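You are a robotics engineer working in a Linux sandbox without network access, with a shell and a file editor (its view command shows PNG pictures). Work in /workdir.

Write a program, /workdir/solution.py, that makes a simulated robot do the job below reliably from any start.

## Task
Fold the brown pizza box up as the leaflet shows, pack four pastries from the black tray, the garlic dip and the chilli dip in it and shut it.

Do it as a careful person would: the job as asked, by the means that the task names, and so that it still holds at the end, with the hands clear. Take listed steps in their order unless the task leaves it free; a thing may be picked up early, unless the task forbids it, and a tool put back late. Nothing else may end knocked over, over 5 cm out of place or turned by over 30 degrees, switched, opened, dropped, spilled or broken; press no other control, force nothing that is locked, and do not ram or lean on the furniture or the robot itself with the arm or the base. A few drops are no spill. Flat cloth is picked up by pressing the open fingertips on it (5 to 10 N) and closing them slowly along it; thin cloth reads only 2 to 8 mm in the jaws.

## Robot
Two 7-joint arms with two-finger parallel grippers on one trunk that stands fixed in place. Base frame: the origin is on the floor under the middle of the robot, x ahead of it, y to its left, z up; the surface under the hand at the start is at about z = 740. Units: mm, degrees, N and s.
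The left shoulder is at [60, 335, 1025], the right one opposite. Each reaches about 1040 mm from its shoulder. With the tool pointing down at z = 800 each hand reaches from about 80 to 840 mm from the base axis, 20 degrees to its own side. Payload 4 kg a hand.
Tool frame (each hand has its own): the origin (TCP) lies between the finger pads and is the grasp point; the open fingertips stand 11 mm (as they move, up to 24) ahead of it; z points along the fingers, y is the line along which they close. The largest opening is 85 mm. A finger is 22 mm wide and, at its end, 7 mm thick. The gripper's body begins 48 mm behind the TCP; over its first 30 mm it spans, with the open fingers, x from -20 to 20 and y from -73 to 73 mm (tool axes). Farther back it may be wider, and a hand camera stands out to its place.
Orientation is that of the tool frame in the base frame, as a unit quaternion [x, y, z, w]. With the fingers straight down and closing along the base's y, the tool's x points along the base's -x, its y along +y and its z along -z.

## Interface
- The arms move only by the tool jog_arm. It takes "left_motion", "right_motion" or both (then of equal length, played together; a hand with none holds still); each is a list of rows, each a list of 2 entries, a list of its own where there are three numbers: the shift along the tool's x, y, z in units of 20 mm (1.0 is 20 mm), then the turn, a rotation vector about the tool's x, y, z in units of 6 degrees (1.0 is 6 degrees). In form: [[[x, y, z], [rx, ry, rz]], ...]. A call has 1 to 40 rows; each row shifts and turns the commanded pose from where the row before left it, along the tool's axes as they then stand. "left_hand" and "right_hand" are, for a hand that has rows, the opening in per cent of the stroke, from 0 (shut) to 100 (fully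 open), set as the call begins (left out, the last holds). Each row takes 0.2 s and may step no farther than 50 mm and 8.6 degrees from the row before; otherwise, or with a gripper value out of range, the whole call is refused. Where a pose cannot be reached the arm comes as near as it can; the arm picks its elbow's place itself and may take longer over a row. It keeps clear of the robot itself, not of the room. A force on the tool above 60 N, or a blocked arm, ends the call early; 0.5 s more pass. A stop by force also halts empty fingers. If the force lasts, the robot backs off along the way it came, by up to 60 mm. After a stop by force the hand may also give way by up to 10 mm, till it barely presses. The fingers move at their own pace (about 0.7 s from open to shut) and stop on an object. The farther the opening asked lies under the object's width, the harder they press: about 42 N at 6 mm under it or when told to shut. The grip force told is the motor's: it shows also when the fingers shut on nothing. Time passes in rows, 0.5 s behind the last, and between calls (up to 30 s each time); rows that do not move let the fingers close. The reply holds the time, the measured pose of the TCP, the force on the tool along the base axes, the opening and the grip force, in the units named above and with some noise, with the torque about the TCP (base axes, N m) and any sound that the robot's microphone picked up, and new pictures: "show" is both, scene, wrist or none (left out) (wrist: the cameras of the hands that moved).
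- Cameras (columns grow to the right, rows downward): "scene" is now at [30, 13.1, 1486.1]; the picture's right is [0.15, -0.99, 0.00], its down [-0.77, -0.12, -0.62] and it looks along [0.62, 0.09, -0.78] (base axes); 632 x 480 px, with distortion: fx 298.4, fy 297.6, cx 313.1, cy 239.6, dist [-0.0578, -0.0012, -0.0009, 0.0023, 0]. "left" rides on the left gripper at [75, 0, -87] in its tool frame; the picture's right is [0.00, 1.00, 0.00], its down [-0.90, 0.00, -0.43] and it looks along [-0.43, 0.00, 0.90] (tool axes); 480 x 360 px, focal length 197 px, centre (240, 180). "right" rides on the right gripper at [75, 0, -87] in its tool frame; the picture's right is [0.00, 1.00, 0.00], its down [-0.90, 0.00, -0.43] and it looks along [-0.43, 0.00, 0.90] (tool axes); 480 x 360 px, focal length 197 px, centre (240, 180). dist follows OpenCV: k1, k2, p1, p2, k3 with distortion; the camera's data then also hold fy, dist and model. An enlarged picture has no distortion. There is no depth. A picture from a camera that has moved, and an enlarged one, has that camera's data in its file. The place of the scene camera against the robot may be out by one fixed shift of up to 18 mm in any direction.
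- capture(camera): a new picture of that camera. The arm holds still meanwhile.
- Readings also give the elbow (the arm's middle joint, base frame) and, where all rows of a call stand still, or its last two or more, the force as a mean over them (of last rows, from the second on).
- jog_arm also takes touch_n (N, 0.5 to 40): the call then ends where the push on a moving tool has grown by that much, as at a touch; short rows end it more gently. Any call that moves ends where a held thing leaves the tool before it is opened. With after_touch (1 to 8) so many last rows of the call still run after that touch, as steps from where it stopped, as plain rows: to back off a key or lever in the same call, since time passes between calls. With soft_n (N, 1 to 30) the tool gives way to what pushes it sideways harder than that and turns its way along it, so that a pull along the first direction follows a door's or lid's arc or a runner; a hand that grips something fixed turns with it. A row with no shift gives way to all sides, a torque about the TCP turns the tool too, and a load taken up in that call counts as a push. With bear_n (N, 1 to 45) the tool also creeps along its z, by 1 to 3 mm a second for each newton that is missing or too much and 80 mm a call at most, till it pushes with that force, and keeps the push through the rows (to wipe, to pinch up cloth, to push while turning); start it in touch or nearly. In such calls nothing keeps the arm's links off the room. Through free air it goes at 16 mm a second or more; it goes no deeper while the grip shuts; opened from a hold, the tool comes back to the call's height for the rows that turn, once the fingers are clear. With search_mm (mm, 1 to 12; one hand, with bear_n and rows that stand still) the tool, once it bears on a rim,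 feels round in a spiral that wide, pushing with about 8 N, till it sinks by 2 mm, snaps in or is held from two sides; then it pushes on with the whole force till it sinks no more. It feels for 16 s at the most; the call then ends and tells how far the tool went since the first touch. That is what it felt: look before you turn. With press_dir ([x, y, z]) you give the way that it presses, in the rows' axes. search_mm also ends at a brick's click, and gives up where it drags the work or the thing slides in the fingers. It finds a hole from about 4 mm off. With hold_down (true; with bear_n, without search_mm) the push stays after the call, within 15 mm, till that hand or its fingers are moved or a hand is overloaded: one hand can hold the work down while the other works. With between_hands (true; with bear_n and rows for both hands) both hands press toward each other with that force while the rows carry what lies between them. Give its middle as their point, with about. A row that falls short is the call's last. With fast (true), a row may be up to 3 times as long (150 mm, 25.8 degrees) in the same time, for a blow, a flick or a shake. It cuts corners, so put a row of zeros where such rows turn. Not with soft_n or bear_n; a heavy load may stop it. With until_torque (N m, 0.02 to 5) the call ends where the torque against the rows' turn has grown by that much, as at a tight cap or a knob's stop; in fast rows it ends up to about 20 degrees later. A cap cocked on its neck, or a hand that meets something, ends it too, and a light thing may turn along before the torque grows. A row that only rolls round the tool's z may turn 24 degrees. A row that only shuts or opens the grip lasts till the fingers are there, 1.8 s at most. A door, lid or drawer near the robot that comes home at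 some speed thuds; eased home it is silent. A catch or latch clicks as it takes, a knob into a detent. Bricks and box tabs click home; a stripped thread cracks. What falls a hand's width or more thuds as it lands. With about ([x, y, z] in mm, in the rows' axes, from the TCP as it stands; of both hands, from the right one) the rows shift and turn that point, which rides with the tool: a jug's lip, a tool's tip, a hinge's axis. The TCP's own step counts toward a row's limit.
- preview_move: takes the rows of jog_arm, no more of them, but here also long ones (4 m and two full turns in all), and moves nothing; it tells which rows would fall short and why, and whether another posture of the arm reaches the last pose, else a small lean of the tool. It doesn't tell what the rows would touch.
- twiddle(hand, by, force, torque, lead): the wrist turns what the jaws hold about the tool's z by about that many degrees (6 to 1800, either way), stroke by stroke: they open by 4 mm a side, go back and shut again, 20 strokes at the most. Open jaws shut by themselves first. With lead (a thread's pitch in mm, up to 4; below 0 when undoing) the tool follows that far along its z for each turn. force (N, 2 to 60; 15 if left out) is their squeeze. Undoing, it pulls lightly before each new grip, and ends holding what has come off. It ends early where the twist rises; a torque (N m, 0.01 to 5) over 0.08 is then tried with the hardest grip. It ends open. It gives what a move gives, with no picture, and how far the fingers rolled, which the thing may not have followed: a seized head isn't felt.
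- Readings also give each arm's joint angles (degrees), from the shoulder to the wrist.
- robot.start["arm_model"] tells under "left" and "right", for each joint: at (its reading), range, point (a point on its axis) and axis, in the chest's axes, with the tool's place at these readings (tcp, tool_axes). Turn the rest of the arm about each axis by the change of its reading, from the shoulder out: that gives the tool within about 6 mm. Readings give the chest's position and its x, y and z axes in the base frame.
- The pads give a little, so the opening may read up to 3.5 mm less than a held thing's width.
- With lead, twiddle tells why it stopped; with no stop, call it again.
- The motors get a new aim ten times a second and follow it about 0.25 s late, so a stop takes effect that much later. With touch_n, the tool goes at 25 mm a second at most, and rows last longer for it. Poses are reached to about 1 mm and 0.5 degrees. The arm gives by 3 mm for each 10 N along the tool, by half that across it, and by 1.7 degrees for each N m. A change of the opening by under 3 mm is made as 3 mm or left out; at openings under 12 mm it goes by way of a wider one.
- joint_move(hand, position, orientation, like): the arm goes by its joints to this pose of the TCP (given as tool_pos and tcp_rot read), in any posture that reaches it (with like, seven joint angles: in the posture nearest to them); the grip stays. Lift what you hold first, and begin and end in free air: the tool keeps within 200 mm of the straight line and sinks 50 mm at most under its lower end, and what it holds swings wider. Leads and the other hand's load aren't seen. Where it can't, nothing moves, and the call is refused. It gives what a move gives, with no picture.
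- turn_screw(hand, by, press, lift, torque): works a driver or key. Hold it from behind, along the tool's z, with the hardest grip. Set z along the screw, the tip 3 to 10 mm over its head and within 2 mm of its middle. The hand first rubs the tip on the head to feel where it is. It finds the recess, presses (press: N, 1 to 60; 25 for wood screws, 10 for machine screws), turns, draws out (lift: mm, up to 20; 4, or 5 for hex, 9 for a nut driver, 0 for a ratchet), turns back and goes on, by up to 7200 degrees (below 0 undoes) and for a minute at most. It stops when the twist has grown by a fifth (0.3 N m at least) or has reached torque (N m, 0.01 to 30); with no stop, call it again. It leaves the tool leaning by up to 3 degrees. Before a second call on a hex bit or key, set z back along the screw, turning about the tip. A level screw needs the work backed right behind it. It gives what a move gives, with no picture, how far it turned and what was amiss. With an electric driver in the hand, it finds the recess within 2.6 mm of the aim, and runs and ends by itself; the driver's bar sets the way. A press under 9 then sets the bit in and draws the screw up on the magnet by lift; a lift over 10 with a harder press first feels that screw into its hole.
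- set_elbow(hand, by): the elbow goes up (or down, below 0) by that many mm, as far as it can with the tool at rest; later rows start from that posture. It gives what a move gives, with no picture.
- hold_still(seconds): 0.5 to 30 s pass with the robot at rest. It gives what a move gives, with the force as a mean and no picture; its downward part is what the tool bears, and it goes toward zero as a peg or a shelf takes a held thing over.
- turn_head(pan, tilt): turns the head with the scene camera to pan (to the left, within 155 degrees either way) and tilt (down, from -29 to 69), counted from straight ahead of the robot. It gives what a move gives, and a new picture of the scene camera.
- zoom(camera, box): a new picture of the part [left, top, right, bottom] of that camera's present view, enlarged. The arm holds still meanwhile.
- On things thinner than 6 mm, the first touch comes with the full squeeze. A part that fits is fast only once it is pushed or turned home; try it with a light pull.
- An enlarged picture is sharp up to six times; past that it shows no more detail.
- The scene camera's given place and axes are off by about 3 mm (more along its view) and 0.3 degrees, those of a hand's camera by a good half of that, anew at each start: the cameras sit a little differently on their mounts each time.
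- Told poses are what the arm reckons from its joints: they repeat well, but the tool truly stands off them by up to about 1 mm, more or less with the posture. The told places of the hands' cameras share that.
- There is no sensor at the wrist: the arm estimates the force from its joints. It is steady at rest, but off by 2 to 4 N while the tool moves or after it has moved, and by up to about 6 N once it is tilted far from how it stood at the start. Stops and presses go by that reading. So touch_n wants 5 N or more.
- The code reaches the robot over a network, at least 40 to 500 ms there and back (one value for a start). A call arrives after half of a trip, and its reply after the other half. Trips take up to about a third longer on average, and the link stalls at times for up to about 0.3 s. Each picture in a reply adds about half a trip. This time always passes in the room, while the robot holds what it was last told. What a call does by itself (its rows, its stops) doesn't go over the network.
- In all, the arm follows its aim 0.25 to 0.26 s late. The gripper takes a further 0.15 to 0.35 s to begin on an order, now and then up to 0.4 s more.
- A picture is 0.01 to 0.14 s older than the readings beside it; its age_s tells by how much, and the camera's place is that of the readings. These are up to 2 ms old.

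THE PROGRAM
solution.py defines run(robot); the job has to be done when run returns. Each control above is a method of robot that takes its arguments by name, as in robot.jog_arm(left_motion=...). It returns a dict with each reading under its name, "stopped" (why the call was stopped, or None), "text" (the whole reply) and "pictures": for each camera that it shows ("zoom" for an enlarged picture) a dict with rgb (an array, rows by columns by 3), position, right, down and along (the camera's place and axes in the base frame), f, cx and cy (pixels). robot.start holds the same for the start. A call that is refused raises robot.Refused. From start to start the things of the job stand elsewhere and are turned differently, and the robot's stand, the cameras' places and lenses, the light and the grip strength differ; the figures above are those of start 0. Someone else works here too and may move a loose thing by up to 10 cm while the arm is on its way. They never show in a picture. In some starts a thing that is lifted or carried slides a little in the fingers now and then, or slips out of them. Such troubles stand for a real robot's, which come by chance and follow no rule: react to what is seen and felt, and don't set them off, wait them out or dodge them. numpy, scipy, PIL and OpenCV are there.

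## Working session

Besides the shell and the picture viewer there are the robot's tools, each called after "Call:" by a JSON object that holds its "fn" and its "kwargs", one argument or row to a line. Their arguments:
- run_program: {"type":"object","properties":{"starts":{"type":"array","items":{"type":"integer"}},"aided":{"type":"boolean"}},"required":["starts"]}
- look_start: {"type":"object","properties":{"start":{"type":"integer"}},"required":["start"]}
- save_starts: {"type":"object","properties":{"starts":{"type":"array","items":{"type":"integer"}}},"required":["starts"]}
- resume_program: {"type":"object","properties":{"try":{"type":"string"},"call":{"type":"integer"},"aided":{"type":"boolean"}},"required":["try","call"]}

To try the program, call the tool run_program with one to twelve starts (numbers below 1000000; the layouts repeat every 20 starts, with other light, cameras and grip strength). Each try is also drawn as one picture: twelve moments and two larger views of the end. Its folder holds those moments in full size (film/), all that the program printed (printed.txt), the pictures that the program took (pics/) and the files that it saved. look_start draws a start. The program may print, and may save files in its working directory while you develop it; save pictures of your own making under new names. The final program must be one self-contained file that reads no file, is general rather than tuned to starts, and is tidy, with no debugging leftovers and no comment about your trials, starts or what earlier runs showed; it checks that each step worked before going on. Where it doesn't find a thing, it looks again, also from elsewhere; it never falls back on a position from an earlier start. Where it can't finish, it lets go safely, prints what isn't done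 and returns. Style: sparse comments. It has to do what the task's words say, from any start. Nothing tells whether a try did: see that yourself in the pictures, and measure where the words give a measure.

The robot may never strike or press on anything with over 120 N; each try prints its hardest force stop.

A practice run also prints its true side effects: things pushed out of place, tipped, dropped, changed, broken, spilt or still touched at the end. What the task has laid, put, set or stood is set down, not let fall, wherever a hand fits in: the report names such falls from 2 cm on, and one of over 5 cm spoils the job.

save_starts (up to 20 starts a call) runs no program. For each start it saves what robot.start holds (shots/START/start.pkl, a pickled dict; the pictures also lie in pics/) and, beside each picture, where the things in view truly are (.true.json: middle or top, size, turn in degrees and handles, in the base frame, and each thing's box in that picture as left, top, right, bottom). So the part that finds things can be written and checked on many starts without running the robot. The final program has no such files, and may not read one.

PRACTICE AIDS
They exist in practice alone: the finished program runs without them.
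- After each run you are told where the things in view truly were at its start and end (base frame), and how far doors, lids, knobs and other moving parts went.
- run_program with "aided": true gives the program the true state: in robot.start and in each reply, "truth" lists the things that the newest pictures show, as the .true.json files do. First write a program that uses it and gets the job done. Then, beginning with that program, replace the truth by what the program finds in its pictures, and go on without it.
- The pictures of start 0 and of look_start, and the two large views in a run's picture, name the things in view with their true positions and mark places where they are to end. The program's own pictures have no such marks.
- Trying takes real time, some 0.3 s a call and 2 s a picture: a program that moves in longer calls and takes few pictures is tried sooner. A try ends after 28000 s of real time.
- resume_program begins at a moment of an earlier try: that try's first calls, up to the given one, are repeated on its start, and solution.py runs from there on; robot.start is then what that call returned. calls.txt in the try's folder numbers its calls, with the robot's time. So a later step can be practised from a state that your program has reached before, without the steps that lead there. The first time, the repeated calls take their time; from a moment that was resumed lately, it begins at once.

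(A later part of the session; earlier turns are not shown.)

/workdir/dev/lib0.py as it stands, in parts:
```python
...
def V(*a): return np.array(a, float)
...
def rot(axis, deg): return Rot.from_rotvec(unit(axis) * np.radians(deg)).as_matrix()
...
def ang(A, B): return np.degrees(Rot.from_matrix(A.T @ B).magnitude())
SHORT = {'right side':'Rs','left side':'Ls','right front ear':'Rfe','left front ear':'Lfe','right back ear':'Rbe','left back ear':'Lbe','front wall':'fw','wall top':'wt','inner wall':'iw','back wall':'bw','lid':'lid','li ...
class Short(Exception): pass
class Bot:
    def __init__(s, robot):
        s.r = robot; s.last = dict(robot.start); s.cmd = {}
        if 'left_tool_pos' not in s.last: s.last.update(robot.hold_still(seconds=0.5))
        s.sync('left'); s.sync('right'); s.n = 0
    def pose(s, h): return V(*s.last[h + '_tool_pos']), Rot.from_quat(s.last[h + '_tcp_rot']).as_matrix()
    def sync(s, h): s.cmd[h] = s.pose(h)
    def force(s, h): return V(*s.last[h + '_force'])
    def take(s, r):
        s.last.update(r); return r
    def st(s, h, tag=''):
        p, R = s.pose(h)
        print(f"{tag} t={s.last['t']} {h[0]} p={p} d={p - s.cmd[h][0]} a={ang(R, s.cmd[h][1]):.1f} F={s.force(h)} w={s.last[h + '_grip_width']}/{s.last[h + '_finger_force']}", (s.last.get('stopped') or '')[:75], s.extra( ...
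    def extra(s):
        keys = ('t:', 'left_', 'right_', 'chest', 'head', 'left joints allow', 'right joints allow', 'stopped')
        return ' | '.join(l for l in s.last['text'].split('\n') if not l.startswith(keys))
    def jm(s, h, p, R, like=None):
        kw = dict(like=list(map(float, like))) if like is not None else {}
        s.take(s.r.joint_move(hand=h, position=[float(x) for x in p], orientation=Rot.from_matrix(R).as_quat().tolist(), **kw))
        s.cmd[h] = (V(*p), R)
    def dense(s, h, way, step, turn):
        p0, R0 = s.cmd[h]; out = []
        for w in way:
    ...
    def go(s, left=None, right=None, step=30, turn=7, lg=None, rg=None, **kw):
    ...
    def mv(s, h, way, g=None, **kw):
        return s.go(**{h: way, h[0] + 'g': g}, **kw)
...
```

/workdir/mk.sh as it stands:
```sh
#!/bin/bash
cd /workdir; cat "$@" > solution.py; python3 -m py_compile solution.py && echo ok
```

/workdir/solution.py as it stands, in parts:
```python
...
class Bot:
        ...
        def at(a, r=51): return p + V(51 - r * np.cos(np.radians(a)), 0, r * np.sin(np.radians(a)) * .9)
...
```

```bash
cd /workdir
python3 - <<'E'
import numpy as np, json
from scipy.optimize import least_squares
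c=json.load(open('/workdir/runs/002_start1/pics/004_zoom.json'))
P=np.array(c['position'])
ray=lambda u,v: np.array(c['along'])+np.array(c['right'])*(u-c['cx'])/c['f']+np.array(c['down'])*(v-c['cy'])/c['f']
r=[ray(52,68),ray(602,37),ray(561,420),ray(100,452)]
BR=P+r[2]*(743-P[2])/r[2][2]; BL=P+r[3]*(743-P[2])/r[3][2]
def f(t):
    TL=P+r[0]*t[0];TR=P+r[1]*t[1]; return (TR-TL)-(BR-BL)
t=least_squares(f,[800,800]).x
print(BL,BR,P+r[0]*t[0],P+r[1]*t[1])
E
cat > dev/arm.py <<'E'
class Chain:
    def __init__(s, m, chest):
        s.axis = np.array(m['axis']); s.axis /= np.linalg.norm(s.axis, axis=1)[:, None]
        s.point = np.array(m['point']) + chest; s.at = np.array(m['at']); s.range = np.array(m['range'])
        s.tcp = np.array(m['tcp']) + chest; s.tool = Rot.from_matrix(np.array(m['tool_axes']).T).as_matrix()
    def fk(s, q):
        Q = Rot.from_rotvec(s.axis * np.radians(np.asarray(q) - s.at)[:, None]).as_matrix()
        R, t, pts, ax = np.eye(3), np.zeros(3), [], []
        for a, p, Qi in zip(s.axis, s.point, Q):
            pts.append(R @ p + t); ax.append(R @ a)
            t = t + R @ (p - Qi @ p); R = R @ Qi
        p = R @ s.tcp + t; pts, ax = np.array(pts), np.array(ax)
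        return p, R @ s.tool, pts, np.vstack([np.cross(ax, p - pts).T, ax.T])
    def ik(s, p, R, q, rest=None):
        q = np.array(q, float); w = V(1, 1, 1, 300, 300, 300)
        for i in range(120):
            p1, R1, _, J = s.fk(q); J = J * w[:, None]
            e = np.r_[p - p1, Rot.from_matrix(R @ R1.T).as_rotvec()] * w
            Ji = J.T @ np.linalg.inv(J @ J.T + 25 * np.eye(6)); dq = np.degrees(Ji @ e)
            if rest is not None and i < 80: dq += .2 * (np.eye(7) - Ji @ J) @ ((rest - q) * V(0, 0, 1, 0, 0, 0, 0))
            q = np.clip(q + dq * min(1, 15 / (abs(dq).max() + 1e-9)), s.range[:, 0], s.range[:, 1])
            if abs(dq).max() < .01: break
        return q, np.linalg.norm(e)
def orient(az, lx=0., ly=0.):
    lean = np.hypot(lx, ly)
    R = rot(Z, az) @ np.diag([1., -1., -1.])
    return rot(V(-ly, lx, 0), lean) @ R if lean > 1e-6 else R
def natural(chain, h, p, R, az):
    sg = 1 if h == 'left' else -1
    w = p - 310 * R[:, 2]; d = np.degrees(np.arctan2(w[1] - 335 * sg, w[0] - 60))
    seed = V(-d * sg, 30, 0, 85, 0, 65, (d - az) * sg)
    return chain.ik(p, R, seed, seed)
E
cat > /tmp/t.py <<'E'
exec(open('/workdir/dev/lib0.py').read()); exec(open('/workdir/dev/arm.py').read())
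import pickle
d=pickle.load(open('/workdir/shots/11/start.pkl','rb'))
for h,sg in (('left',1),('right',-1)):
    c=Chain(d['arm_model'][h],V(*d['chest position']))
    for az,lx,ly in ((0,0,0),(90*sg,0,25*sg),(-180*sg,0,25*sg),(90*sg,35,20*sg),(90*sg,-35,20*sg),(0,0,50*sg)):
        for x in (300,550):
            q,e=natural(c,h,V(x,50*sg,770),orient(az,lx,ly),az); print(h,az,lx,ly,x,q,round(e,1))
E
python3 /tmp/t.py
```

```text
[633.68672885 140.44653819 743.        ] [ 674.16691556 -284.54521908  743.        ] [ 789.09008913  155.59284757 1003.63601505] [ 830.17061415 -269.33848389 1004.64328616]
left 0 0 0 300 [ 49.   35.4  -0.2 121.2   0.3  23.4 -49.4] 0.0
left 0 0 0 550 [ 29.7  51.3   0.1  80.1  -0.1  48.5 -29.5] 0.0
left 90 0 25 300 [   9.6   41.2  -30.   136.8   16.    -7.6 -136.9] 0.0
left 90 0 25 550 [ 16.7  49.4  -0.2  92.8 -41.2  37.6 -73.6] 0.0
left -180 0 25 300 [  9.7  41.1 -29.8 136.8  17.1  -7.6 132. ] 0.0
left -180 0 25 550 [  3.9  51.9 -21.5  92.2 -13.9  31.2 175. ] 0.1
left 90 35 20 300 [ 23.3  50.3  -0.1 105.8 -37.9  57.3 -83. ] 0.0
left 90 35 20 550 [  15.1   73.9   -0.1   41.7  -27.2   94.8 -100. ] 0.0
left 90 -35 20 300 [  65.5   49.3   -5.5  145.   -31.6  -62.2 -133.1] 100.2
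left 90 -35 20 550 [  29.6   46.4    0.2  122.7    0.5  -29.5 -120. ] 0.0
left 0 0 50 300 [  0.5  56.1 -12.3 143.3  61.8 -46.1 -61.7] 0.0
left 0 0 50 550 [  4.8  57.4  -0.1  96.8 -73.7  52.6  56.8] 0.0
right 0 0 0 300 [ 49.1  35.4  -0.2 121.1   0.3  23.5 -49.5] 0.0
right 0 0 0 550 [ 29.7  51.4   0.1  80.   -0.1  48.6 -29.5] 0.0
right -90 0 -25 300 [   9.6   41.2  -30.   136.8   15.8   -7.5 -136.8] 0.0
right -90 0 -25 550 [ 16.7  49.4  -0.2  92.8 -41.2  37.7 -73.7] 0.0
right 180 0 -25 300 [  9.8  41.1 -29.8 136.8  17.1  -7.6 132. ] 0.0
right 180 0 -25 550 [  3.9  51.9 -21.5  92.2 -13.9  31.3 175. ] 0.1
right -90 35 -20 300 [ 23.4  50.4  -0.1 105.7 -37.9  57.3 -83. ] 0.0
right -90 35 -20 550 [  15.1   73.9   -0.1   41.6  -27.2   94.9 -100. ] 0.0
right -90 -35 -20 300 [  65.6   49.2   -5.4  145.   -31.6  -62.  -133.1] 99.4
right -90 -35 -20 550 [  29.7   46.4    0.2  122.7    0.4  -29.4 -120.1] 0.0
right 0 0 -50 300 [  0.7  56.  -12.1 143.3  61.8 -46.2 -61.8] 0.0
right 0 0 -50 550 [  4.8  57.4  -0.1  96.7 -73.7  52.6  56.8] 0.0
```

```bash
cd /workdir
cat > dev/e1.py <<'E'
def main(robot):
    b = Bot(robot); out = []
    ch = {h: Chain(robot.start['arm_model'][h], V(*robot.start['chest position'])) for h in ('left', 'right')}
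    def jm(h, p, az, lx, ly):
        R = orient(az, lx, ly); b.jm(h, p, R, natural(ch[h], h, V(*p), R, az)[0])
    def rec(h):
        out.append(dict(h=h, q=b.last[h + '_joint angles'], p=b.last[h + '_tool_pos'], r=b.last[h + '_tcp_rot'], F=b.last[h + '_force'], T=b.last[h + '_wrist_torque'], cp=b.cmd[h][0].tolist(), cR=b.cmd[h][1].tolist(), k=len(out) % 7))
    jm('right', (500, -330, 950), -90, 0, 0)
    for h, x, y, az, lx, ly in (('left', 470, 450, 0, 0, 0), ('left', 700, 450, 90, 0, 20), ('right', 700, -360, -90, 10, -25), ('right', 450, -380, 0, 0, 0)):
        jm(h, (x, y, 880), az, lx, ly)
        b.mv(h, [V(x, y, 772)] * 4, g=0); rec(h)
        for d in ((0, 0, 757), (0, 0, 750), (12, 0, 750), (-12, 0, 750), (0, 12, 750), (0, -12, 750)):
            b.mv(h, [V(x + d[0], y + d[1], d[2])] * 4, step=4); rec(h)
        b.mv(h, [V(x, y, 900)])
    json.dump(out, open('comp.json', 'w'))
    lim = []
    for (al, ll), (ar, lr), x in (((0, 0), (0, 0), 520), ((90, 0), (-90, 0), 520), ((0, 20), (0, -20), 520), ((90, 20), (-90, -20), 520), ((90, 25), (0, 0), 450), ((0, 35), (0, 0), 450)):
        jm('right', (x, -250, 900), ar, 0, lr); jm('left', (x, 20, 900), al, 0, ll)
        b.go(left=[b.cmd['left'][0]], right=[V(x, -140, 900)], lg=0, rg=0)
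        try: b.mv('right', [V(x, 10, 900)], step=4)
        except Short: pass
        b.sync('right'); print(al, ll, ar, lr, b.pose('left')[0], b.pose('right')[0], b.last['left_joint angles'], b.last['right_joint angles'])
        b.mv('right', [V(x, -250, 900)])
    print(robot.preview_move(right_motion=[[[0, 10, 0], [0, 0, 0]]])['text'])
E
./mk.sh dev/lib0.py dev/arm.py dev/e1.py
```

```text
ok
```

Call:
{"fn": "run_program", "kwargs": {
  "starts": [11]
}}

```text
start 11: the program ran to its end; ended at 222 s after 68 calls; force stops 0; side effects: none; picture: runs/011_start11/film.png
truly, at the start (base frame, mm): brown pizza box middle [572.0, -33.0, 741.0], turned -180.0 degrees; pastry middle [529.0, 268.0, 755.0], turned -83.0 degrees; brown pizza box inside top [572.0, -35.0, 743.0], turned -180.0 degrees; pastry middle [729.0, 308.0, 755.0], turned -74.0 degrees; pastry middle [595.0, 281.0, 755.0], turned -80.0 degrees; pastry middle [662.0, 295.0, 755.0], turned -77.0 degrees; garlic dip middle [500.0, -458.0, 756.0], turned 68.0 degrees; chilli dip middle [584.0, -491.0, 756.0], turned 68.0 degrees; brown pizza box inner wall middle [571.0, 132.0, 741.0], turned to -0.0 degrees (shut 90.0, open 0.0); brown pizza box wall top middle [571.0, 103.0, 741.0], turned to -0.0 degrees (shut 90.0, open 0.0); black tray middle [629.0, 288.0, 745.0], turned -78.0 degrees; brown pizza box right front ear middle [444.0, 74.0, 741.0], turned to -0.0 degrees (shut 90.0, open 0.0); brown pizza box front wall middle [571.0, 74.0, 741.0], turned to -0.0 degrees (shut 90.0, open 0.0); brown pizza box right back ear middle [446.0, -141.0, 741.0], turned to 0.0 degrees (shut 90.0, open 0.0); brown pizza box right lid wing middle [457.0, -246.0, 741.0],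 turned to 0.0 degrees (shut 90.0, open 0.0); brown pizza box left front ear middle [698.0, 75.0, 741.0], turned to -0.0 degrees (shut 90.0, open 0.0)
truly, at the end (base frame, mm): brown pizza box middle [572.0, -33.0, 741.0], turned -180.0 degrees; pastry middle [529.0, 268.0, 755.0], turned -83.0 degrees; brown pizza box inside top [572.0, -35.0, 743.0], turned -180.0 degrees; pastry middle [729.0, 308.0, 755.0], turned -74.0 degrees; pastry middle [595.0, 281.0, 755.0], turned -80.0 degrees; pastry middle [662.0, 295.0, 755.0], turned -77.0 degrees; garlic dip middle [500.0, -458.0, 756.0], turned 68.0 degrees; chilli dip middle [584.0, -491.0, 756.0], turned 68.0 degrees; brown pizza box right side middle [445.0, -34.0, 741.0], turned to 0.0 degrees (shut 90.0, open 0.0); brown pizza box right front ear middle [444.0, 74.0, 741.0], turned to -0.0 degrees (shut 90.0, open 0.0); brown pizza box right lid wing middle [457.0, -246.0, 741.0], turned to 0.0 degrees (shut 90.0, open 0.0); brown pizza box right back ear middle [446.0, -141.0, 741.0], turned to 0.0 degrees (shut 90.0, open 0.0); brown pizza box front wall middle [571.0, 74.0, 741.0], turned to -0.0 degrees (shut 90.0, open 0.0); brown pizza box wall top middle [571.0, 103.0, 741.0], turned to -0.0 degrees (shut 90.0, open 0.0); brown pizza box lid middle [574.0, -242.0, 741.0], turned to 0.0 degrees (shut 90.0, open 0.0); brown pizza box inner wall middle [571.0, 132.0, 741.0], turned to -0.0 degrees (shut 90.0, open 0.0)
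truly, parts that move: brown pizza box inner wall turns from 90 (shut) to 0 (open) degrees: -0 at the start, -0 to -0 on the way, -0 at the end; brown pizza box wall top turns from 90 (shut) to 0 (open) degrees: -0 at the start, -0 to -0 on the way, -0 at the end; brown pizza box right front ear turns from 90 (shut) to 0 (open) degrees: -0 at the start, -0 to -0 on the way, -0 at the end; brown pizza box front wall turns from 90 (shut) to 0 (open) degrees: -0 at the start, -0 to -0 on the way, -0 at the end; brown pizza box right back ear turns from 90 (shut) to 0 (open) degrees: 0 at the start, 0 to 0 on the way, 0 at the end; brown pizza box right lid wing turns from 90 (shut) to 0 (open) degrees: 0 at the start, 0 to 0 on the way, 0 at the end; brown pizza box left front ear turns from 90 (shut) to 0 (open) degrees: -0 at the start, -0 to -0 on the way, -0 at the end; brown pizza box lid flap turns from 90 (shut) to 0 (open) degrees: 0 at the start, 0 to 0 on the way, 0 at the end
SHORT right hand out of reach, approached as far as the arm can: row 18 (row 18: the arm would meet the other arm; short by 4.0 mm and 0.0 degrees)
0 0 0 0 [522.6  34.  899.2] [523.2 -85.3 899.2] [31.3, 38.9, -0.9, 78.3, -0.7, 61.7, -32.0] [-7.7, 73.1, -97.1, 82.3, 73.5, 97.4, -77.2]
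SHORT right hand out of reach, approached as far as the arm can: row 17 (row 17: the arm would meet the other arm; short by 4.0 mm and 0.0 degrees)
90 0 -90 0 [521.   23.8 899.7] [521.  -80.8 899.8] [32.8, 39.8, -0.7, 76.5, 0.0, 63.3, -123.3] [-5.5, 56.6, -71.7, 81.8, 53.4, 78.7, -157.3]
0 20 0 -20 [529.9  46.5 899.4] [529.6 -15.1 898.6] [15.4, 35.0, -4.7, 92.1, -27.5, 47.4, -2.2] [19.2, 36.2, -4.3, 89.8, -27.1, 47.1, -5.7]
90 20 -90 -20 [524.6  34.4 898.5] [524.3  -3.6 897.1] [21.8, 35.0, 0.6, 90.4, -26.7, 49.3, -95.3] [24.9, 36.5, 0.6, 88.0, -26.6, 49.2, -98.5]
90 25 0 0 [455.1  36.6 899.4] [454.8 -11.1 897.2] [19.3, 28.2, -1.9, 106.9, -39.3, 41.1, -82.1] [35.7, 34.1, -3.3, 88.0, 0.2, 56.8, -39.0]
0 35 0 0 [460.7  46.  901.2] [459.6 -20.7 898.4] [9.5, 29.9, -4.3, 112.6, -59.1, 42.3, 30.9] [33.0, 33.3, -3.9, 89.5, -1.6, 55.3, -36.7]
every row is in reach
```

```bash
cd /workdir
cat > /tmp/t.py <<'E'
exec(open('/workdir/dev/lib0.py').read()); exec(open('/workdir/dev/arm.py').read())
import pickle
from scipy.optimize import least_squares
d=pickle.load(open('/workdir/shots/11/start.pkl','rb'))
ch={h:Chain(d['arm_model'][h],V(*d['chest position'])) for h in ('left','right')}
D=json.load(open('/workdir/runs/011_start11/comp.json'))
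S=[]
for r in D:
    R=Rot.from_quat(r['r']).as_matrix()
    dp=V(*r['p'])-V(*r['cp']); dr=Rot.from_matrix(R@np.array(r['cR']).T).as_rotvec()
    if r['k']==0: F0=V(*r['F']); T0=V(*r['T'])
    else: S.append((ch[r['h']].fk(r['q'])[3],R,V(*r['F'])-F0,V(*r['T'])-T0,dp,dr))
def C(x,J,R):
    c=J@np.diag(x[:7]*1e-6)@J.T
    c[:3,:3]+=R@np.diag([x[7],x[7],x[8]])@R.T
    return c
def res(x):
    o=[]
    for J,R,F,T,dp,dr in S:
        w=np.r_[F,np.cross(24*R[:,2],F)]; e=C(x,J,R)@w-np.r_[dp,dr]
        o+=list(e[:3])+list(e[3:]*200)
    return np.array(o)
for name,f,x0 in (('free',lambda x:x,np.ones(9)*.5),('two',lambda x:np.r_[[x[0]]*4,[x[1]]*3,0,0],[.5,2])):
    s=least_squares(lambda x:res(f(x)),x0,bounds=(0,1e3)); print(name,np.round(s.x,3).tolist(),np.sqrt(np.mean(s.fun**2)))
for (J,R,F,T,dp,dr),e in zip(S,s.fun.reshape(-1,6)): print(F,dp,np.degrees(dr),e[:3])
E
python3 /tmp/t.py
```

```text
free [0.82, 1.127, 1.252, 0.604, 2.134, 2.628, 0.0, 0.104, 0.294] 1.1470472512822592
two [1.456, 2.396] 2.7393875789539064
[-1.   0.6 15.8] [-0.4  0.   6.8] [-0.1 -0.1  0. ] [ 4.1  1.6 -2.3]
[-4.5 -0.2 30.5] [-0.4  0.  13.7] [-0.1 -0.1  0. ] [ 5.3  2.  -5.9]
[-18.6  -1.4  36.1] [-8.3  0.3 13.6] [-0.2  0.2  0.1] [ 2.8  0.5 -8.3]
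[14.8 -5.1 22.5] [13.8  0.2 13.9] [ 0.  -1.9 -0.2] [ 5.2 -1.  -2.7]
[  0.4 -17.4  29.8] [  2.6 -10.6  13.7] [-1.  -0.3 -0.3] [ 5.1  0.3 -6. ]
[-2.3 14.2 28.2] [ 2.6 12.2 13.7] [ 1.1 -0.5  0.2] [ 4.3  0.1 -4.6]
[-5.7  0.  12.2] [ 0.1 -0.3  8.7] [-0.  -0.  -0.2] [ 1.1  0.4 -2.1]
[-10.3  -0.7  22.3] [ 0.1 -0.3 15.7] [-0.  -0.  -0.2] [ 2.3 -0.3 -3.6]
[-13.5  -0.7  23.4] [-2.2  0.7 15.9] [ 0.   0.2 -0.1] [ 3.3 -1.  -3.8]
[11.6 -0.6 16.3] [10.3  0.6 15.7] [ 0.3 -1.9 -0.2] [ 3.5 -2.2  1.3]
[ -8.8 -11.9  22. ] [ 1.4 -8.3 15.7] [-0.9 -0.2 -0.4] [ 2.7 -5.5 -2.9]
[-5.2 11.9 21.2] [ 1.9 12.9 15.7] [ 1.4 -0.7  0.4] [ 2.4  1.3 -2.2]
[-4.1  1.6 11.7] [ 0.1 -0.2  9.1] [ 0.  -0.3  0.3] [ 1.4  2.9 -2. ]
[-8.3  1.4 21.7] [ 0.1 -0.2 16. ] [ 0.1 -0.3  0.2] [ 2.3  3.6 -3.2]
[-12.6  -0.4  25.5] [-2.9 -0.7 15.9] [0.1 0.2 0.3] [ 4.4  2.4 -1.4]
[12.3  0.2 12.8] [ 9.7 -0.3 15.9] [ 0.1 -1.9 -0. ] [ 1.4  1.7 -2.3]
[-9.9 -9.2 18.7] [ 0.7 -9.8 15.8] [-0.7 -0.2 -0.2] [-0.2  1.7 -6.6]
[-6.3 12.4 17.8] [ 2.  11.3 16. ] [ 1.4 -0.3  0.7] [ 0.4  3.3 -4.2]
[-5.3 -0.6 17.5] [-0.3 -0.3  6.5] [ 0.1  0.  -0.3] [ 0.3 -0.3 -3.6]
[-8.5 -0.2 33.4] [-0.3 -0.3 13.5] [ 0.1  0.  -0.3] [ 1.7 -0.4 -7.5]
[-24.8  -1.7  36.1] [-8.9 -0.2 13.7] [0.  0.6 0.1] [ -3.4  -0.9 -11.4]
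[12.5 -0.5 24.8] [14.1 -0.1 13.9] [-0.1 -1.7  0.1] [ 3.9 -1.5 -3.8]
[ -4.6 -18.9  27. ] [  2.8 -11.   13.5] [-1.1 -0.2 -0.2] [ 1.  -1.2 -7.3]
[-2.1 18.6 28.7] [ 2.9 10.4 13.7] [ 0.9 -0.2  0.5] [ 1.9  0.4 -7.6]
```

```bash
cd /workdir
cat > dev/core.py <<'E'
import numpy as np, json, cv2
from scipy.spatial.transform import Rotation as Rot
np.set_printoptions(precision=1, suppress=True, linewidth=200)
X, Y, Z = np.eye(3)
TABLE = 740.
HANDS = ('left', 'right')
SIGN = {'left': 1, 'right': -1}
def V(*a): return np.array(a, float)
def unit(v): return np.asarray(v, float) / np.linalg.norm(v)
def sin(a): return np.sin(np.radians(a))
def cos(a): return np.cos(np.radians(a))
def wrap(a): return (a + 180) % 360 - 180
def rot(axis, deg): return Rot.from_rotvec(unit(axis) * np.radians(deg)).as_matrix()
def orient(az, lx=0., ly=0.):
    lean = np.hypot(lx, ly)
    R = rot(Z, az) @ np.diag([1., -1., -1.])
    return rot(V(-ly, lx, 0), lean) @ R if lean > 1e-6 else R
def ahead(width): return np.sqrt(57.15 ** 2 - (width / 2 - 5) ** 2) - 32.6
def pose(point, az, lx=0., ly=0., at=(0, 0, 24.2)):
    return np.r_[V(*point) - orient(az, lx, ly) @ V(*at), az, lx, ly]
def shift(P, d): return P + np.r_[d, 0, 0, 0]
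class Trouble(Exception): pass

class Chain:
    def __init__(s, m, chest):
        s.axis = np.array(m['axis']); s.axis /= np.linalg.norm(s.axis, axis=1)[:, None]
        s.point = np.array(m['point']) + chest; s.at = np.array(m['at']); s.range = np.array(m['range'])
        s.tcp = np.array(m['tcp']) + chest; s.tool = Rot.from_matrix(np.array(m['tool_axes']).T).as_matrix()
    def fk(s, q):
        Q = Rot.from_rotvec(s.axis * np.radians(np.asarray(q) - s.at)[:, None]).as_matrix()
        R, t, pts, ax = np.eye(3), np.zeros(3), [], []
        for a, p, Qi in zip(s.axis, s.point, Q):
            pts.append(R @ p + t); ax.append(R @ a)
            t = t + R @ (p - Qi @ p); R = R @ Qi
        p = R @ s.tcp + t; pts, ax = np.array(pts), np.array(ax)
        return p, R @ s.tool, pts, np.vstack([np.cross(ax, p - pts).T, ax.T])
    def ik(s, P, q):
        q = np.array(q, float); w = V(1, 1, 1, 300, 300, 300); R = orient(*P[3:])
        for i in range(80):
            p1, R1, _, J = s.fk(q); J = J * w[:, None]
            e = np.r_[P[:3] - p1, Rot.from_matrix(R @ R1.T).as_rotvec()] * w
            dq = np.degrees(J.T @ np.linalg.solve(J @ J.T + 25 * np.eye(6), e))
            q = np.clip(q + dq * min(1, 15 / (abs(dq).max() + 1e-9)), s.range[:, 0], s.range[:, 1])
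            if abs(dq).max() < .05: break
        return q

class Bot:
    def __init__(s, robot):
        s.r = robot; s.last = dict(robot.start)
        if 'left_tool_pos' not in s.last: s.last.update(robot.hold_still(seconds=0.5))
        s.chain = {h: Chain(MODEL[h], V(0, 0, 1024.9)) for h in HANDS}
        s.cmd = {}
        for h in HANDS: s.sync(h)
    def measured(s, h):
        R = Rot.from_quat(s.last[h + '_tcp_rot']).as_matrix(); up = -R[:, 2]
        lean = np.degrees(np.arccos(np.clip(up[2], -1, 1))); l = up[:2] / (np.hypot(*up[:2]) + 1e-12) * lean
        x = orient(0, *l).T @ R[:, 0]; az = -np.degrees(np.arctan2(x[1], x[0]))
        mid = s.cmd[h][3] if h in s.cmd else -35 * SIGN[h]
        return np.r_[s.last[h + '_tool_pos'], mid + wrap(az - mid), l]
    def sync(s, h): s.cmd[h] = s.measured(h)
    def force(s, h): return V(*s.last[h + '_force'])
    def width(s, h): return s.last[h + '_grip_width']
    def joints(s, h): return s.last[h + '_joint angles']
    def lag(s, h): return (s.measured(h) - s.cmd[h])[:3]
    def give(s, h, P, f):
        _, R, _, J = s.chain[h].fk(s.chain[h].ik(P, s.joints(h)))
        C = J[:3] @ np.diag(V(.82, 1.13, 1.25, .6, 2.1, 2.6, 0) * 1e-6) @ J[:3].T + R @ np.diag([.1, .1, .29]) @ R.T
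        return C @ V(*f)
    def press(s, h, P, f): return shift(P, s.give(h, P, f))
    def swing(s, h, P):
        sg = SIGN[h]; R = orient(*P[3:]); w = P[:3] - 310 * R[:, 2]
        d = np.degrees(np.arctan2(w[1] - 335 * sg, w[0] - 60))
        like = s.chain[h].ik(P, V(-d * sg, 30, 0, 85, 0, 65, np.clip((d - P[3]) * sg, -170, 170)))
        s.last.update(s.r.joint_move(hand=h, position=P[:3].tolist(), orientation=Rot.from_matrix(R).as_quat().tolist(), like=like.tolist()))
        s.cmd[h] = P.copy()
    def go(s, ways, step=40, turn=7, grip={}, **kw):
        n = max(len(w) for w in ways.values())
        ways = {h: [s.cmd[h]] + list(w) + [w[-1]] * (n - len(w)) for h, w in ways.items()}
        path = {h: [] for h in ways}
        for i in range(n):
            k = max(max(np.linalg.norm((w[i + 1] - w[i])[:3]) / step, (abs(w[i + 1][3] - w[i][3]) + np.linalg.norm((w[i + 1] - w[i])[4:])) / turn) for w in ways.values())
            k = max(1, int(np.ceil(k - 1e-6)))
            for h, w in ways.items(): path[h] += [w[i] + (w[i + 1] - w[i]) * (j + 1) / k for j in range(k)]
        for i in range(0, len(path[h]), 40):
            args = dict(kw)
            for h in path:
                rows = []
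                for P in path[h][i:i + 40]:
                    R = orient(*s.cmd[h][3:])
                    rows.append([(R.T @ (P - s.cmd[h])[:3] / 20).tolist(), (Rot.from_matrix(R.T @ orient(*P[3:])).as_rotvec(degrees=True) / 6).tolist()])
                    s.cmd[h] = P
                args[h + '_motion'] = rows
                if grip.get(h) is not None: args[h + '_hand'] = float(np.clip(grip[h] / .85, 0, 100))
            r = s.r.jog_arm(**args); s.last.update(r)
            if s.extra(): print('   >>', s.extra())
            if r['stopped'] or 'out of reach' in r['text']:
                for h in path: s.sync(h)
                raise Trouble(r['stopped'] or 'out of reach')
    def move(s, h, *way, grip=None, **kw): s.go({h: way}, grip={h: grip}, **kw)
    def grip(s, h, width, rows=4): s.move(h, *[s.cmd[h]] * rows, grip=width)
    def rise(s, h, dz, **kw): s.move(h, shift(s.cmd[h], Z * dz), **kw)
    def extra(s):
        keys = ('t:', 'left_', 'right_', 'chest', 'head', 'left joints allow', 'right joints allow')
        return ' | '.join(l for l in s.last['text'].split('\n') if l.strip() and not l.startswith(keys))[:260]
    def st(s, h, tag=''):
        print(f"{tag} t={s.last['t']:.0f} {h[0]} lag={s.lag(h)} F={s.force(h)} w={s.width(h)}")

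class Frame:
    def __init__(s, x, y, yaw, m): s.c = V(x, y, TABLE); s.yaw = yaw; s.m = m
    def vec(s, x, y, z=0): return rot(Z, s.yaw) @ V(x, s.m * y, z)
    def pt(s, x, y, z=0): return s.c + s.vec(x, y, z)
    def pose(s, p, az, lx=0., ly=0., at=(0, 0, 24.2)):
        return pose(s.pt(*p), s.yaw + s.m * az, *s.vec(lx, ly)[:2], at=(at[0], s.m * at[1], at[2]))
    def __repr__(s): return f'Frame({s.c[0]:.1f},{s.c[1]:.1f},{s.yaw:.1f},{s.m})'
E
python3 - <<'E'
import pickle
d=pickle.load(open('/workdir/shots/11/start.pkl','rb'))
open('/workdir/dev/aid.py','w').write('MODEL = '+repr(d['arm_model'])+'''
SHORT = {'right side':'Rs','left side':'Ls','right front ear':'Rfe','left front ear':'Lfe','right back ear':'Rbe','left back ear':'Lbe','front wall':'fw','wall top':'wt','inner wall':'iw','back wall':'bw','lid':'lid','lid flap':'flap','right lid wing':'Rw','left lid wing':'Lw'}
CAM = []
def zoom_at(robot, c, half=260):
    if not CAM: CAM.append(robot.capture(camera='scene')['pictures']['scene'])
    cam = CAM[0]; d = V(*c) - cam['position']; z = d @ cam['along']
    u = cam['cx'] + cam['f'] * (d @ cam['right']) / z; v = cam['cy'] + cam['f'] * (d @ cam['down']) / z; k = cam['f'] * half / z
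    return robot.zoom(camera='scene', box=[int(max(0, u - k)), int(max(0, v - k * .75)), int(min(631, u + k)), int(min(479, v + k * .75))])
def truth(r, tag=''):
    T = {t['name'].replace('brown pizza box', '').strip(): t for t in r.get('truth') or []}
    b = T.get('')
    print('   T', tag, (b['centre'], b['yaw'], b['tilt']) if b else None, ' '.join(f"{v}={T[k]['now']:.0f}" for k, v in SHORT.items() if k in T))
    return T
def true_frame(robot, c, tag='', half=230):
    T = truth(zoom_at(robot, c, half), tag); b = T['']
    m = 1 if abs(b['yaw']) > 90 else -1
    return Frame(b['centre'][0], b['centre'][1], wrap(b['yaw'] + 180 * (m > 0)), m), T
def run(robot):
    try: main(robot)
    except (Trouble, robot.Refused) as e:
        import traceback
        print('ABORT', repr(e)[:300], [(f.name, f.line[:70]) for f in traceback.extract_tb(e.__traceback__) if f.name not in ('go', 'move', 'run')][-2:])
        truth(zoom_at(robot, V(500, 0, 760), 330))
''')
E
cat > dev/stages.py <<'E'
CARD = 2.6
OPEN = (0, 0, ahead(85))
def slide(b, h, B, G, spot=(0, -50)):
    a = B.pose((*spot, CARD), 0, at=OPEN); z = G.pose((*spot, CARD), 0, at=OPEN)
    b.move(h, shift(a, Z * 60), shift(a, Z * 6), grip=85)
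    b.move(h, b.press(h, a, -9 * Z), step=3)
    b.move(h, b.press(h, z, -9 * Z + 3 * unit(z[:3] - a[:3])), step=8, turn=2)
    b.move(h, shift(z, Z * 5), step=4); b.rise(h, 60)

def fold_panel(b, B, holder, folder, hold, hold_az, hinge, out, az, r=36, size=51, end=130, log=None):
    o = V(*out, 0)
    def finger(a, rad, lean): return B.pose(V(*hinge, 0) + o * rad * cos(a) + Z * (rad * sin(a) + 1), az, *(o[:2] * lean), at=(11, 0, 24.2))
    def normal(a): return B.vec(*(-o * sin(a) + Z * cos(a)))
    H = B.pose((*hold, CARD), hold_az, *(o[:2] * -6), at=OPEN)
    b.move(holder, shift(H, Z * 90), shift(H, Z * 30), grip=85)
    P = finger(35, r, 38)
    b.go({holder: [b.press(holder, H, -28 * Z)], folder: [b.press(folder, P, 7 * normal(35))]}, step=4)
    b.st(holder, 'hold'); b.st(folder, 'under')
    if log: log('35')
    way = []
    for a in np.linspace(35, end, 13)[1:]:
        P = finger(a - 2.5, np.interp(a, [35, 70], [r, size - 9]), np.interp(a, [35, 90, 130], [38, 45, 42]))
        way.append(b.press(folder, P, 7 * normal(a)))
    b.move(folder, *way, step=10); b.st(folder, 'over')
    if log: log('end')
    b.move(folder, *[finger(a, size + 2, 42) for a in (end - 15, 95, 75)], shift(finger(75, size + 2, 42), Z * 60), step=12)
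    b.move(holder, shift(H, Z * 4), step=5); b.rise(holder, 110)

def far_side(b, B, edge, log):
    F, K = HANDS[::B.m]
    lip = edge - B.c[0]
    b.swing(K, B.pose((175, -15, 130), 180, 35, at=(11, 0, 24.2)))
    A = B.pose((lip - 45, 20, CARD), 0, 15, 12, at=(11, 0, 24.2))
    b.move(F, shift(A, Z * 70), shift(A, Z * 6), grip=0)
    b.move(F, shift(A, -Z * 10), step=2); b.st(F, 'seesaw')
    log('tipped')
    under = lambda x, z: B.pose((x, 0, z), 180, 35, at=(11, 0, 24.2))
    b.move(K, under(160, 90), under(160, 15), grip=0)
    b.move(K, under(133, 15), step=6)
    b.move(F, shift(A, Z * 8), step=3); b.rise(F, 70)
    log('resting')
    fold_panel(b, B, F, K, (40, 0), -180, (101.5, 0), (1, 0), 180, log=log)
E
cat > dev/m.py <<'E'
def main(robot):
    b = Bot(robot); edge = 405
    b.swing('right', pose((450, -380, 950), 0)); b.swing('left', pose((500, 330, 950), 0))
    B, T = true_frame(robot, V(520, -33, 740))
    G = Frame(edge + 62, B.c[1], 0, 1)
    for i in range(2):
        slide(b, 'left', B, G); B, T = true_frame(robot, G.c)
    log = lambda tag: truth(zoom_at(robot, B.c + X * 50, 230), tag)
    far_side(b, B, edge, log)
    log('done')
E
./mk.sh dev/core.py dev/aid.py dev/stages.py dev/m.py
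```

```text
ok
```

Call:
{"fn": "run_program", "kwargs": {
  "starts": [11],
  "aided": true
}}

```text
start 11: the program ran to its end; ended at 34 s after 18 calls; force stops 0; side effects: none; picture: runs/012_start11/film.png
truly, at the start (base frame, mm): brown pizza box middle [572.0, -33.0, 741.0], turned -180.0 degrees; pastry middle [529.0, 268.0, 755.0], turned -83.0 degrees; brown pizza box inside top [572.0, -35.0, 743.0], turned -180.0 degrees; pastry middle [729.0, 308.0, 755.0], turned -74.0 degrees; pastry middle [595.0, 281.0, 755.0], turned -80.0 degrees; pastry middle [662.0, 295.0, 755.0], turned -77.0 degrees; garlic dip middle [500.0, -458.0, 756.0], turned 68.0 degrees; chilli dip middle [584.0, -491.0, 756.0], turned 68.0 degrees; brown pizza box inner wall middle [571.0, 132.0, 741.0], turned to -0.0 degrees (shut 90.0, open 0.0); brown pizza box wall top middle [571.0, 103.0, 741.0], turned to -0.0 degrees (shut 90.0, open 0.0); black tray middle [629.0, 288.0, 745.0], turned -78.0 degrees; brown pizza box right front ear middle [444.0, 74.0, 741.0], turned to -0.0 degrees (shut 90.0, open 0.0); brown pizza box front wall middle [571.0, 74.0, 741.0], turned to -0.0 degrees (shut 90.0, open 0.0); brown pizza box right back ear middle [446.0, -141.0, 741.0], turned to 0.0 degrees (shut 90.0, open 0.0); brown pizza box right lid wing middle [457.0, -246.0, 741.0], turned to 0.0 degrees (shut 90.0, open 0.0); brown pizza box left front ear middle [698.0, 75.0, 741.0], turned to -0.0 degrees (shut 90.0, open 0.0)
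truly, at the end (base frame, mm): brown pizza box middle [467.0, -34.0, 742.0], turned -180.0 degrees; pastry middle [529.0, 268.0, 755.0], turned -83.0 degrees; brown pizza box inside top [467.0, -35.0, 743.0], turned -180.0 degrees; pastry middle [729.0, 308.0, 755.0], turned -74.0 degrees; pastry middle [595.0, 281.0, 755.0], turned -80.0 degrees; pastry middle [662.0, 295.0, 755.0], turned -77.0 degrees; garlic dip middle [500.0, -458.0, 756.0], turned 68.0 degrees; chilli dip middle [584.0, -491.0, 756.0], turned 68.0 degrees; brown pizza box back wall middle [468.0, -141.0, 741.0], turned to -0.0 degrees (shut 90.0, open 0.0); brown pizza box right side middle [340.0, -35.0, 742.0], turned to 0.0 degrees (shut 90.0, open 0.0); brown pizza box left side middle [594.0, -33.0, 742.0], turned to 0.0 degrees (shut 90.0, open 0.0); brown pizza box right back ear middle [341.0, -141.0, 742.0], turned to 0.0 degrees (shut 90.0, open 0.0); brown pizza box left back ear middle [595.0, -140.0, 742.0], turned to 0.0 degrees (shut 90.0, open 0.0); brown pizza box front wall middle [467.0, 73.0, 742.0], turned to 0.0 degrees (shut 90.0, open 0.0); brown pizza box lid middle [469.0, -243.0, 741.0], turned to 0.0 degrees (shut 90.0, open 0.0); brown pizza box wall top middle [466.0, 102.0, 742.0], turned to 0.0 degrees (shut 90.0, open 0.0)
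truly, parts that move: brown pizza box inner wall turns from 90 (shut) to 0 (open) degrees: -0 at the start, -0 to -0 on the way, -0 at the end; brown pizza box wall top turns from 90 (shut) to 0 (open) degrees: -0 at the start, -0 to -0 on the way, 0 at the end; brown pizza box right front ear turns from 90 (shut) to 0 (open) degrees: -0 at the start, -0 to -0 on the way, -0 at the end; brown pizza box front wall turns from 90 (shut) to 0 (open) degrees: -0 at the start, -0 to -0 on the way, 0 at the end; brown pizza box right back ear turns from 90 (shut) to 0 (open) degrees: 0 at the start, 0 to 0 on the way, 0 at the end; brown pizza box right lid wing turns from 90 (shut) to 0 (open) degrees: 0 at the start, 0 to 0 on the way, 0 at the end; brown pizza box left front ear turns from 90 (shut) to 0 (open) degrees: -0 at the start, -0 to -0 on the way, -0 at the end; brown pizza box lid flap turns from 90 (shut) to 0 (open) degrees: 0 at the start, 0 to 0 on the way, 0 at the end
   T  ([572.0, -33.0, 741.0], -180.0, 0) Rbe=0 wt=-0 iw=-0 lid=0 flap=0 Rw=0
   T  ([478.0, -35.0, 742.0], -179.0, 0) Rs=0 Ls=0 Rbe=0 Lbe=0 fw=0 wt=0 bw=-0 lid=0
   T  ([467.0, -34.0, 742.0], -180.0, 0) Rs=0 Ls=0 Rbe=0 Lbe=0 fw=0 wt=0 bw=-0 lid=0
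ABORT Refused('it found no way there; nothing moved') [('call', 'return self._answer()'), ('_answer', 'raise Refused(got["refused"])')]
   T  ([467.0, -34.0, 742.0], -180.0, 0) Rs=0 Ls=0 Rbe=0 Lbe=0 fw=0 wt=0 bw=-0 lid=0
```

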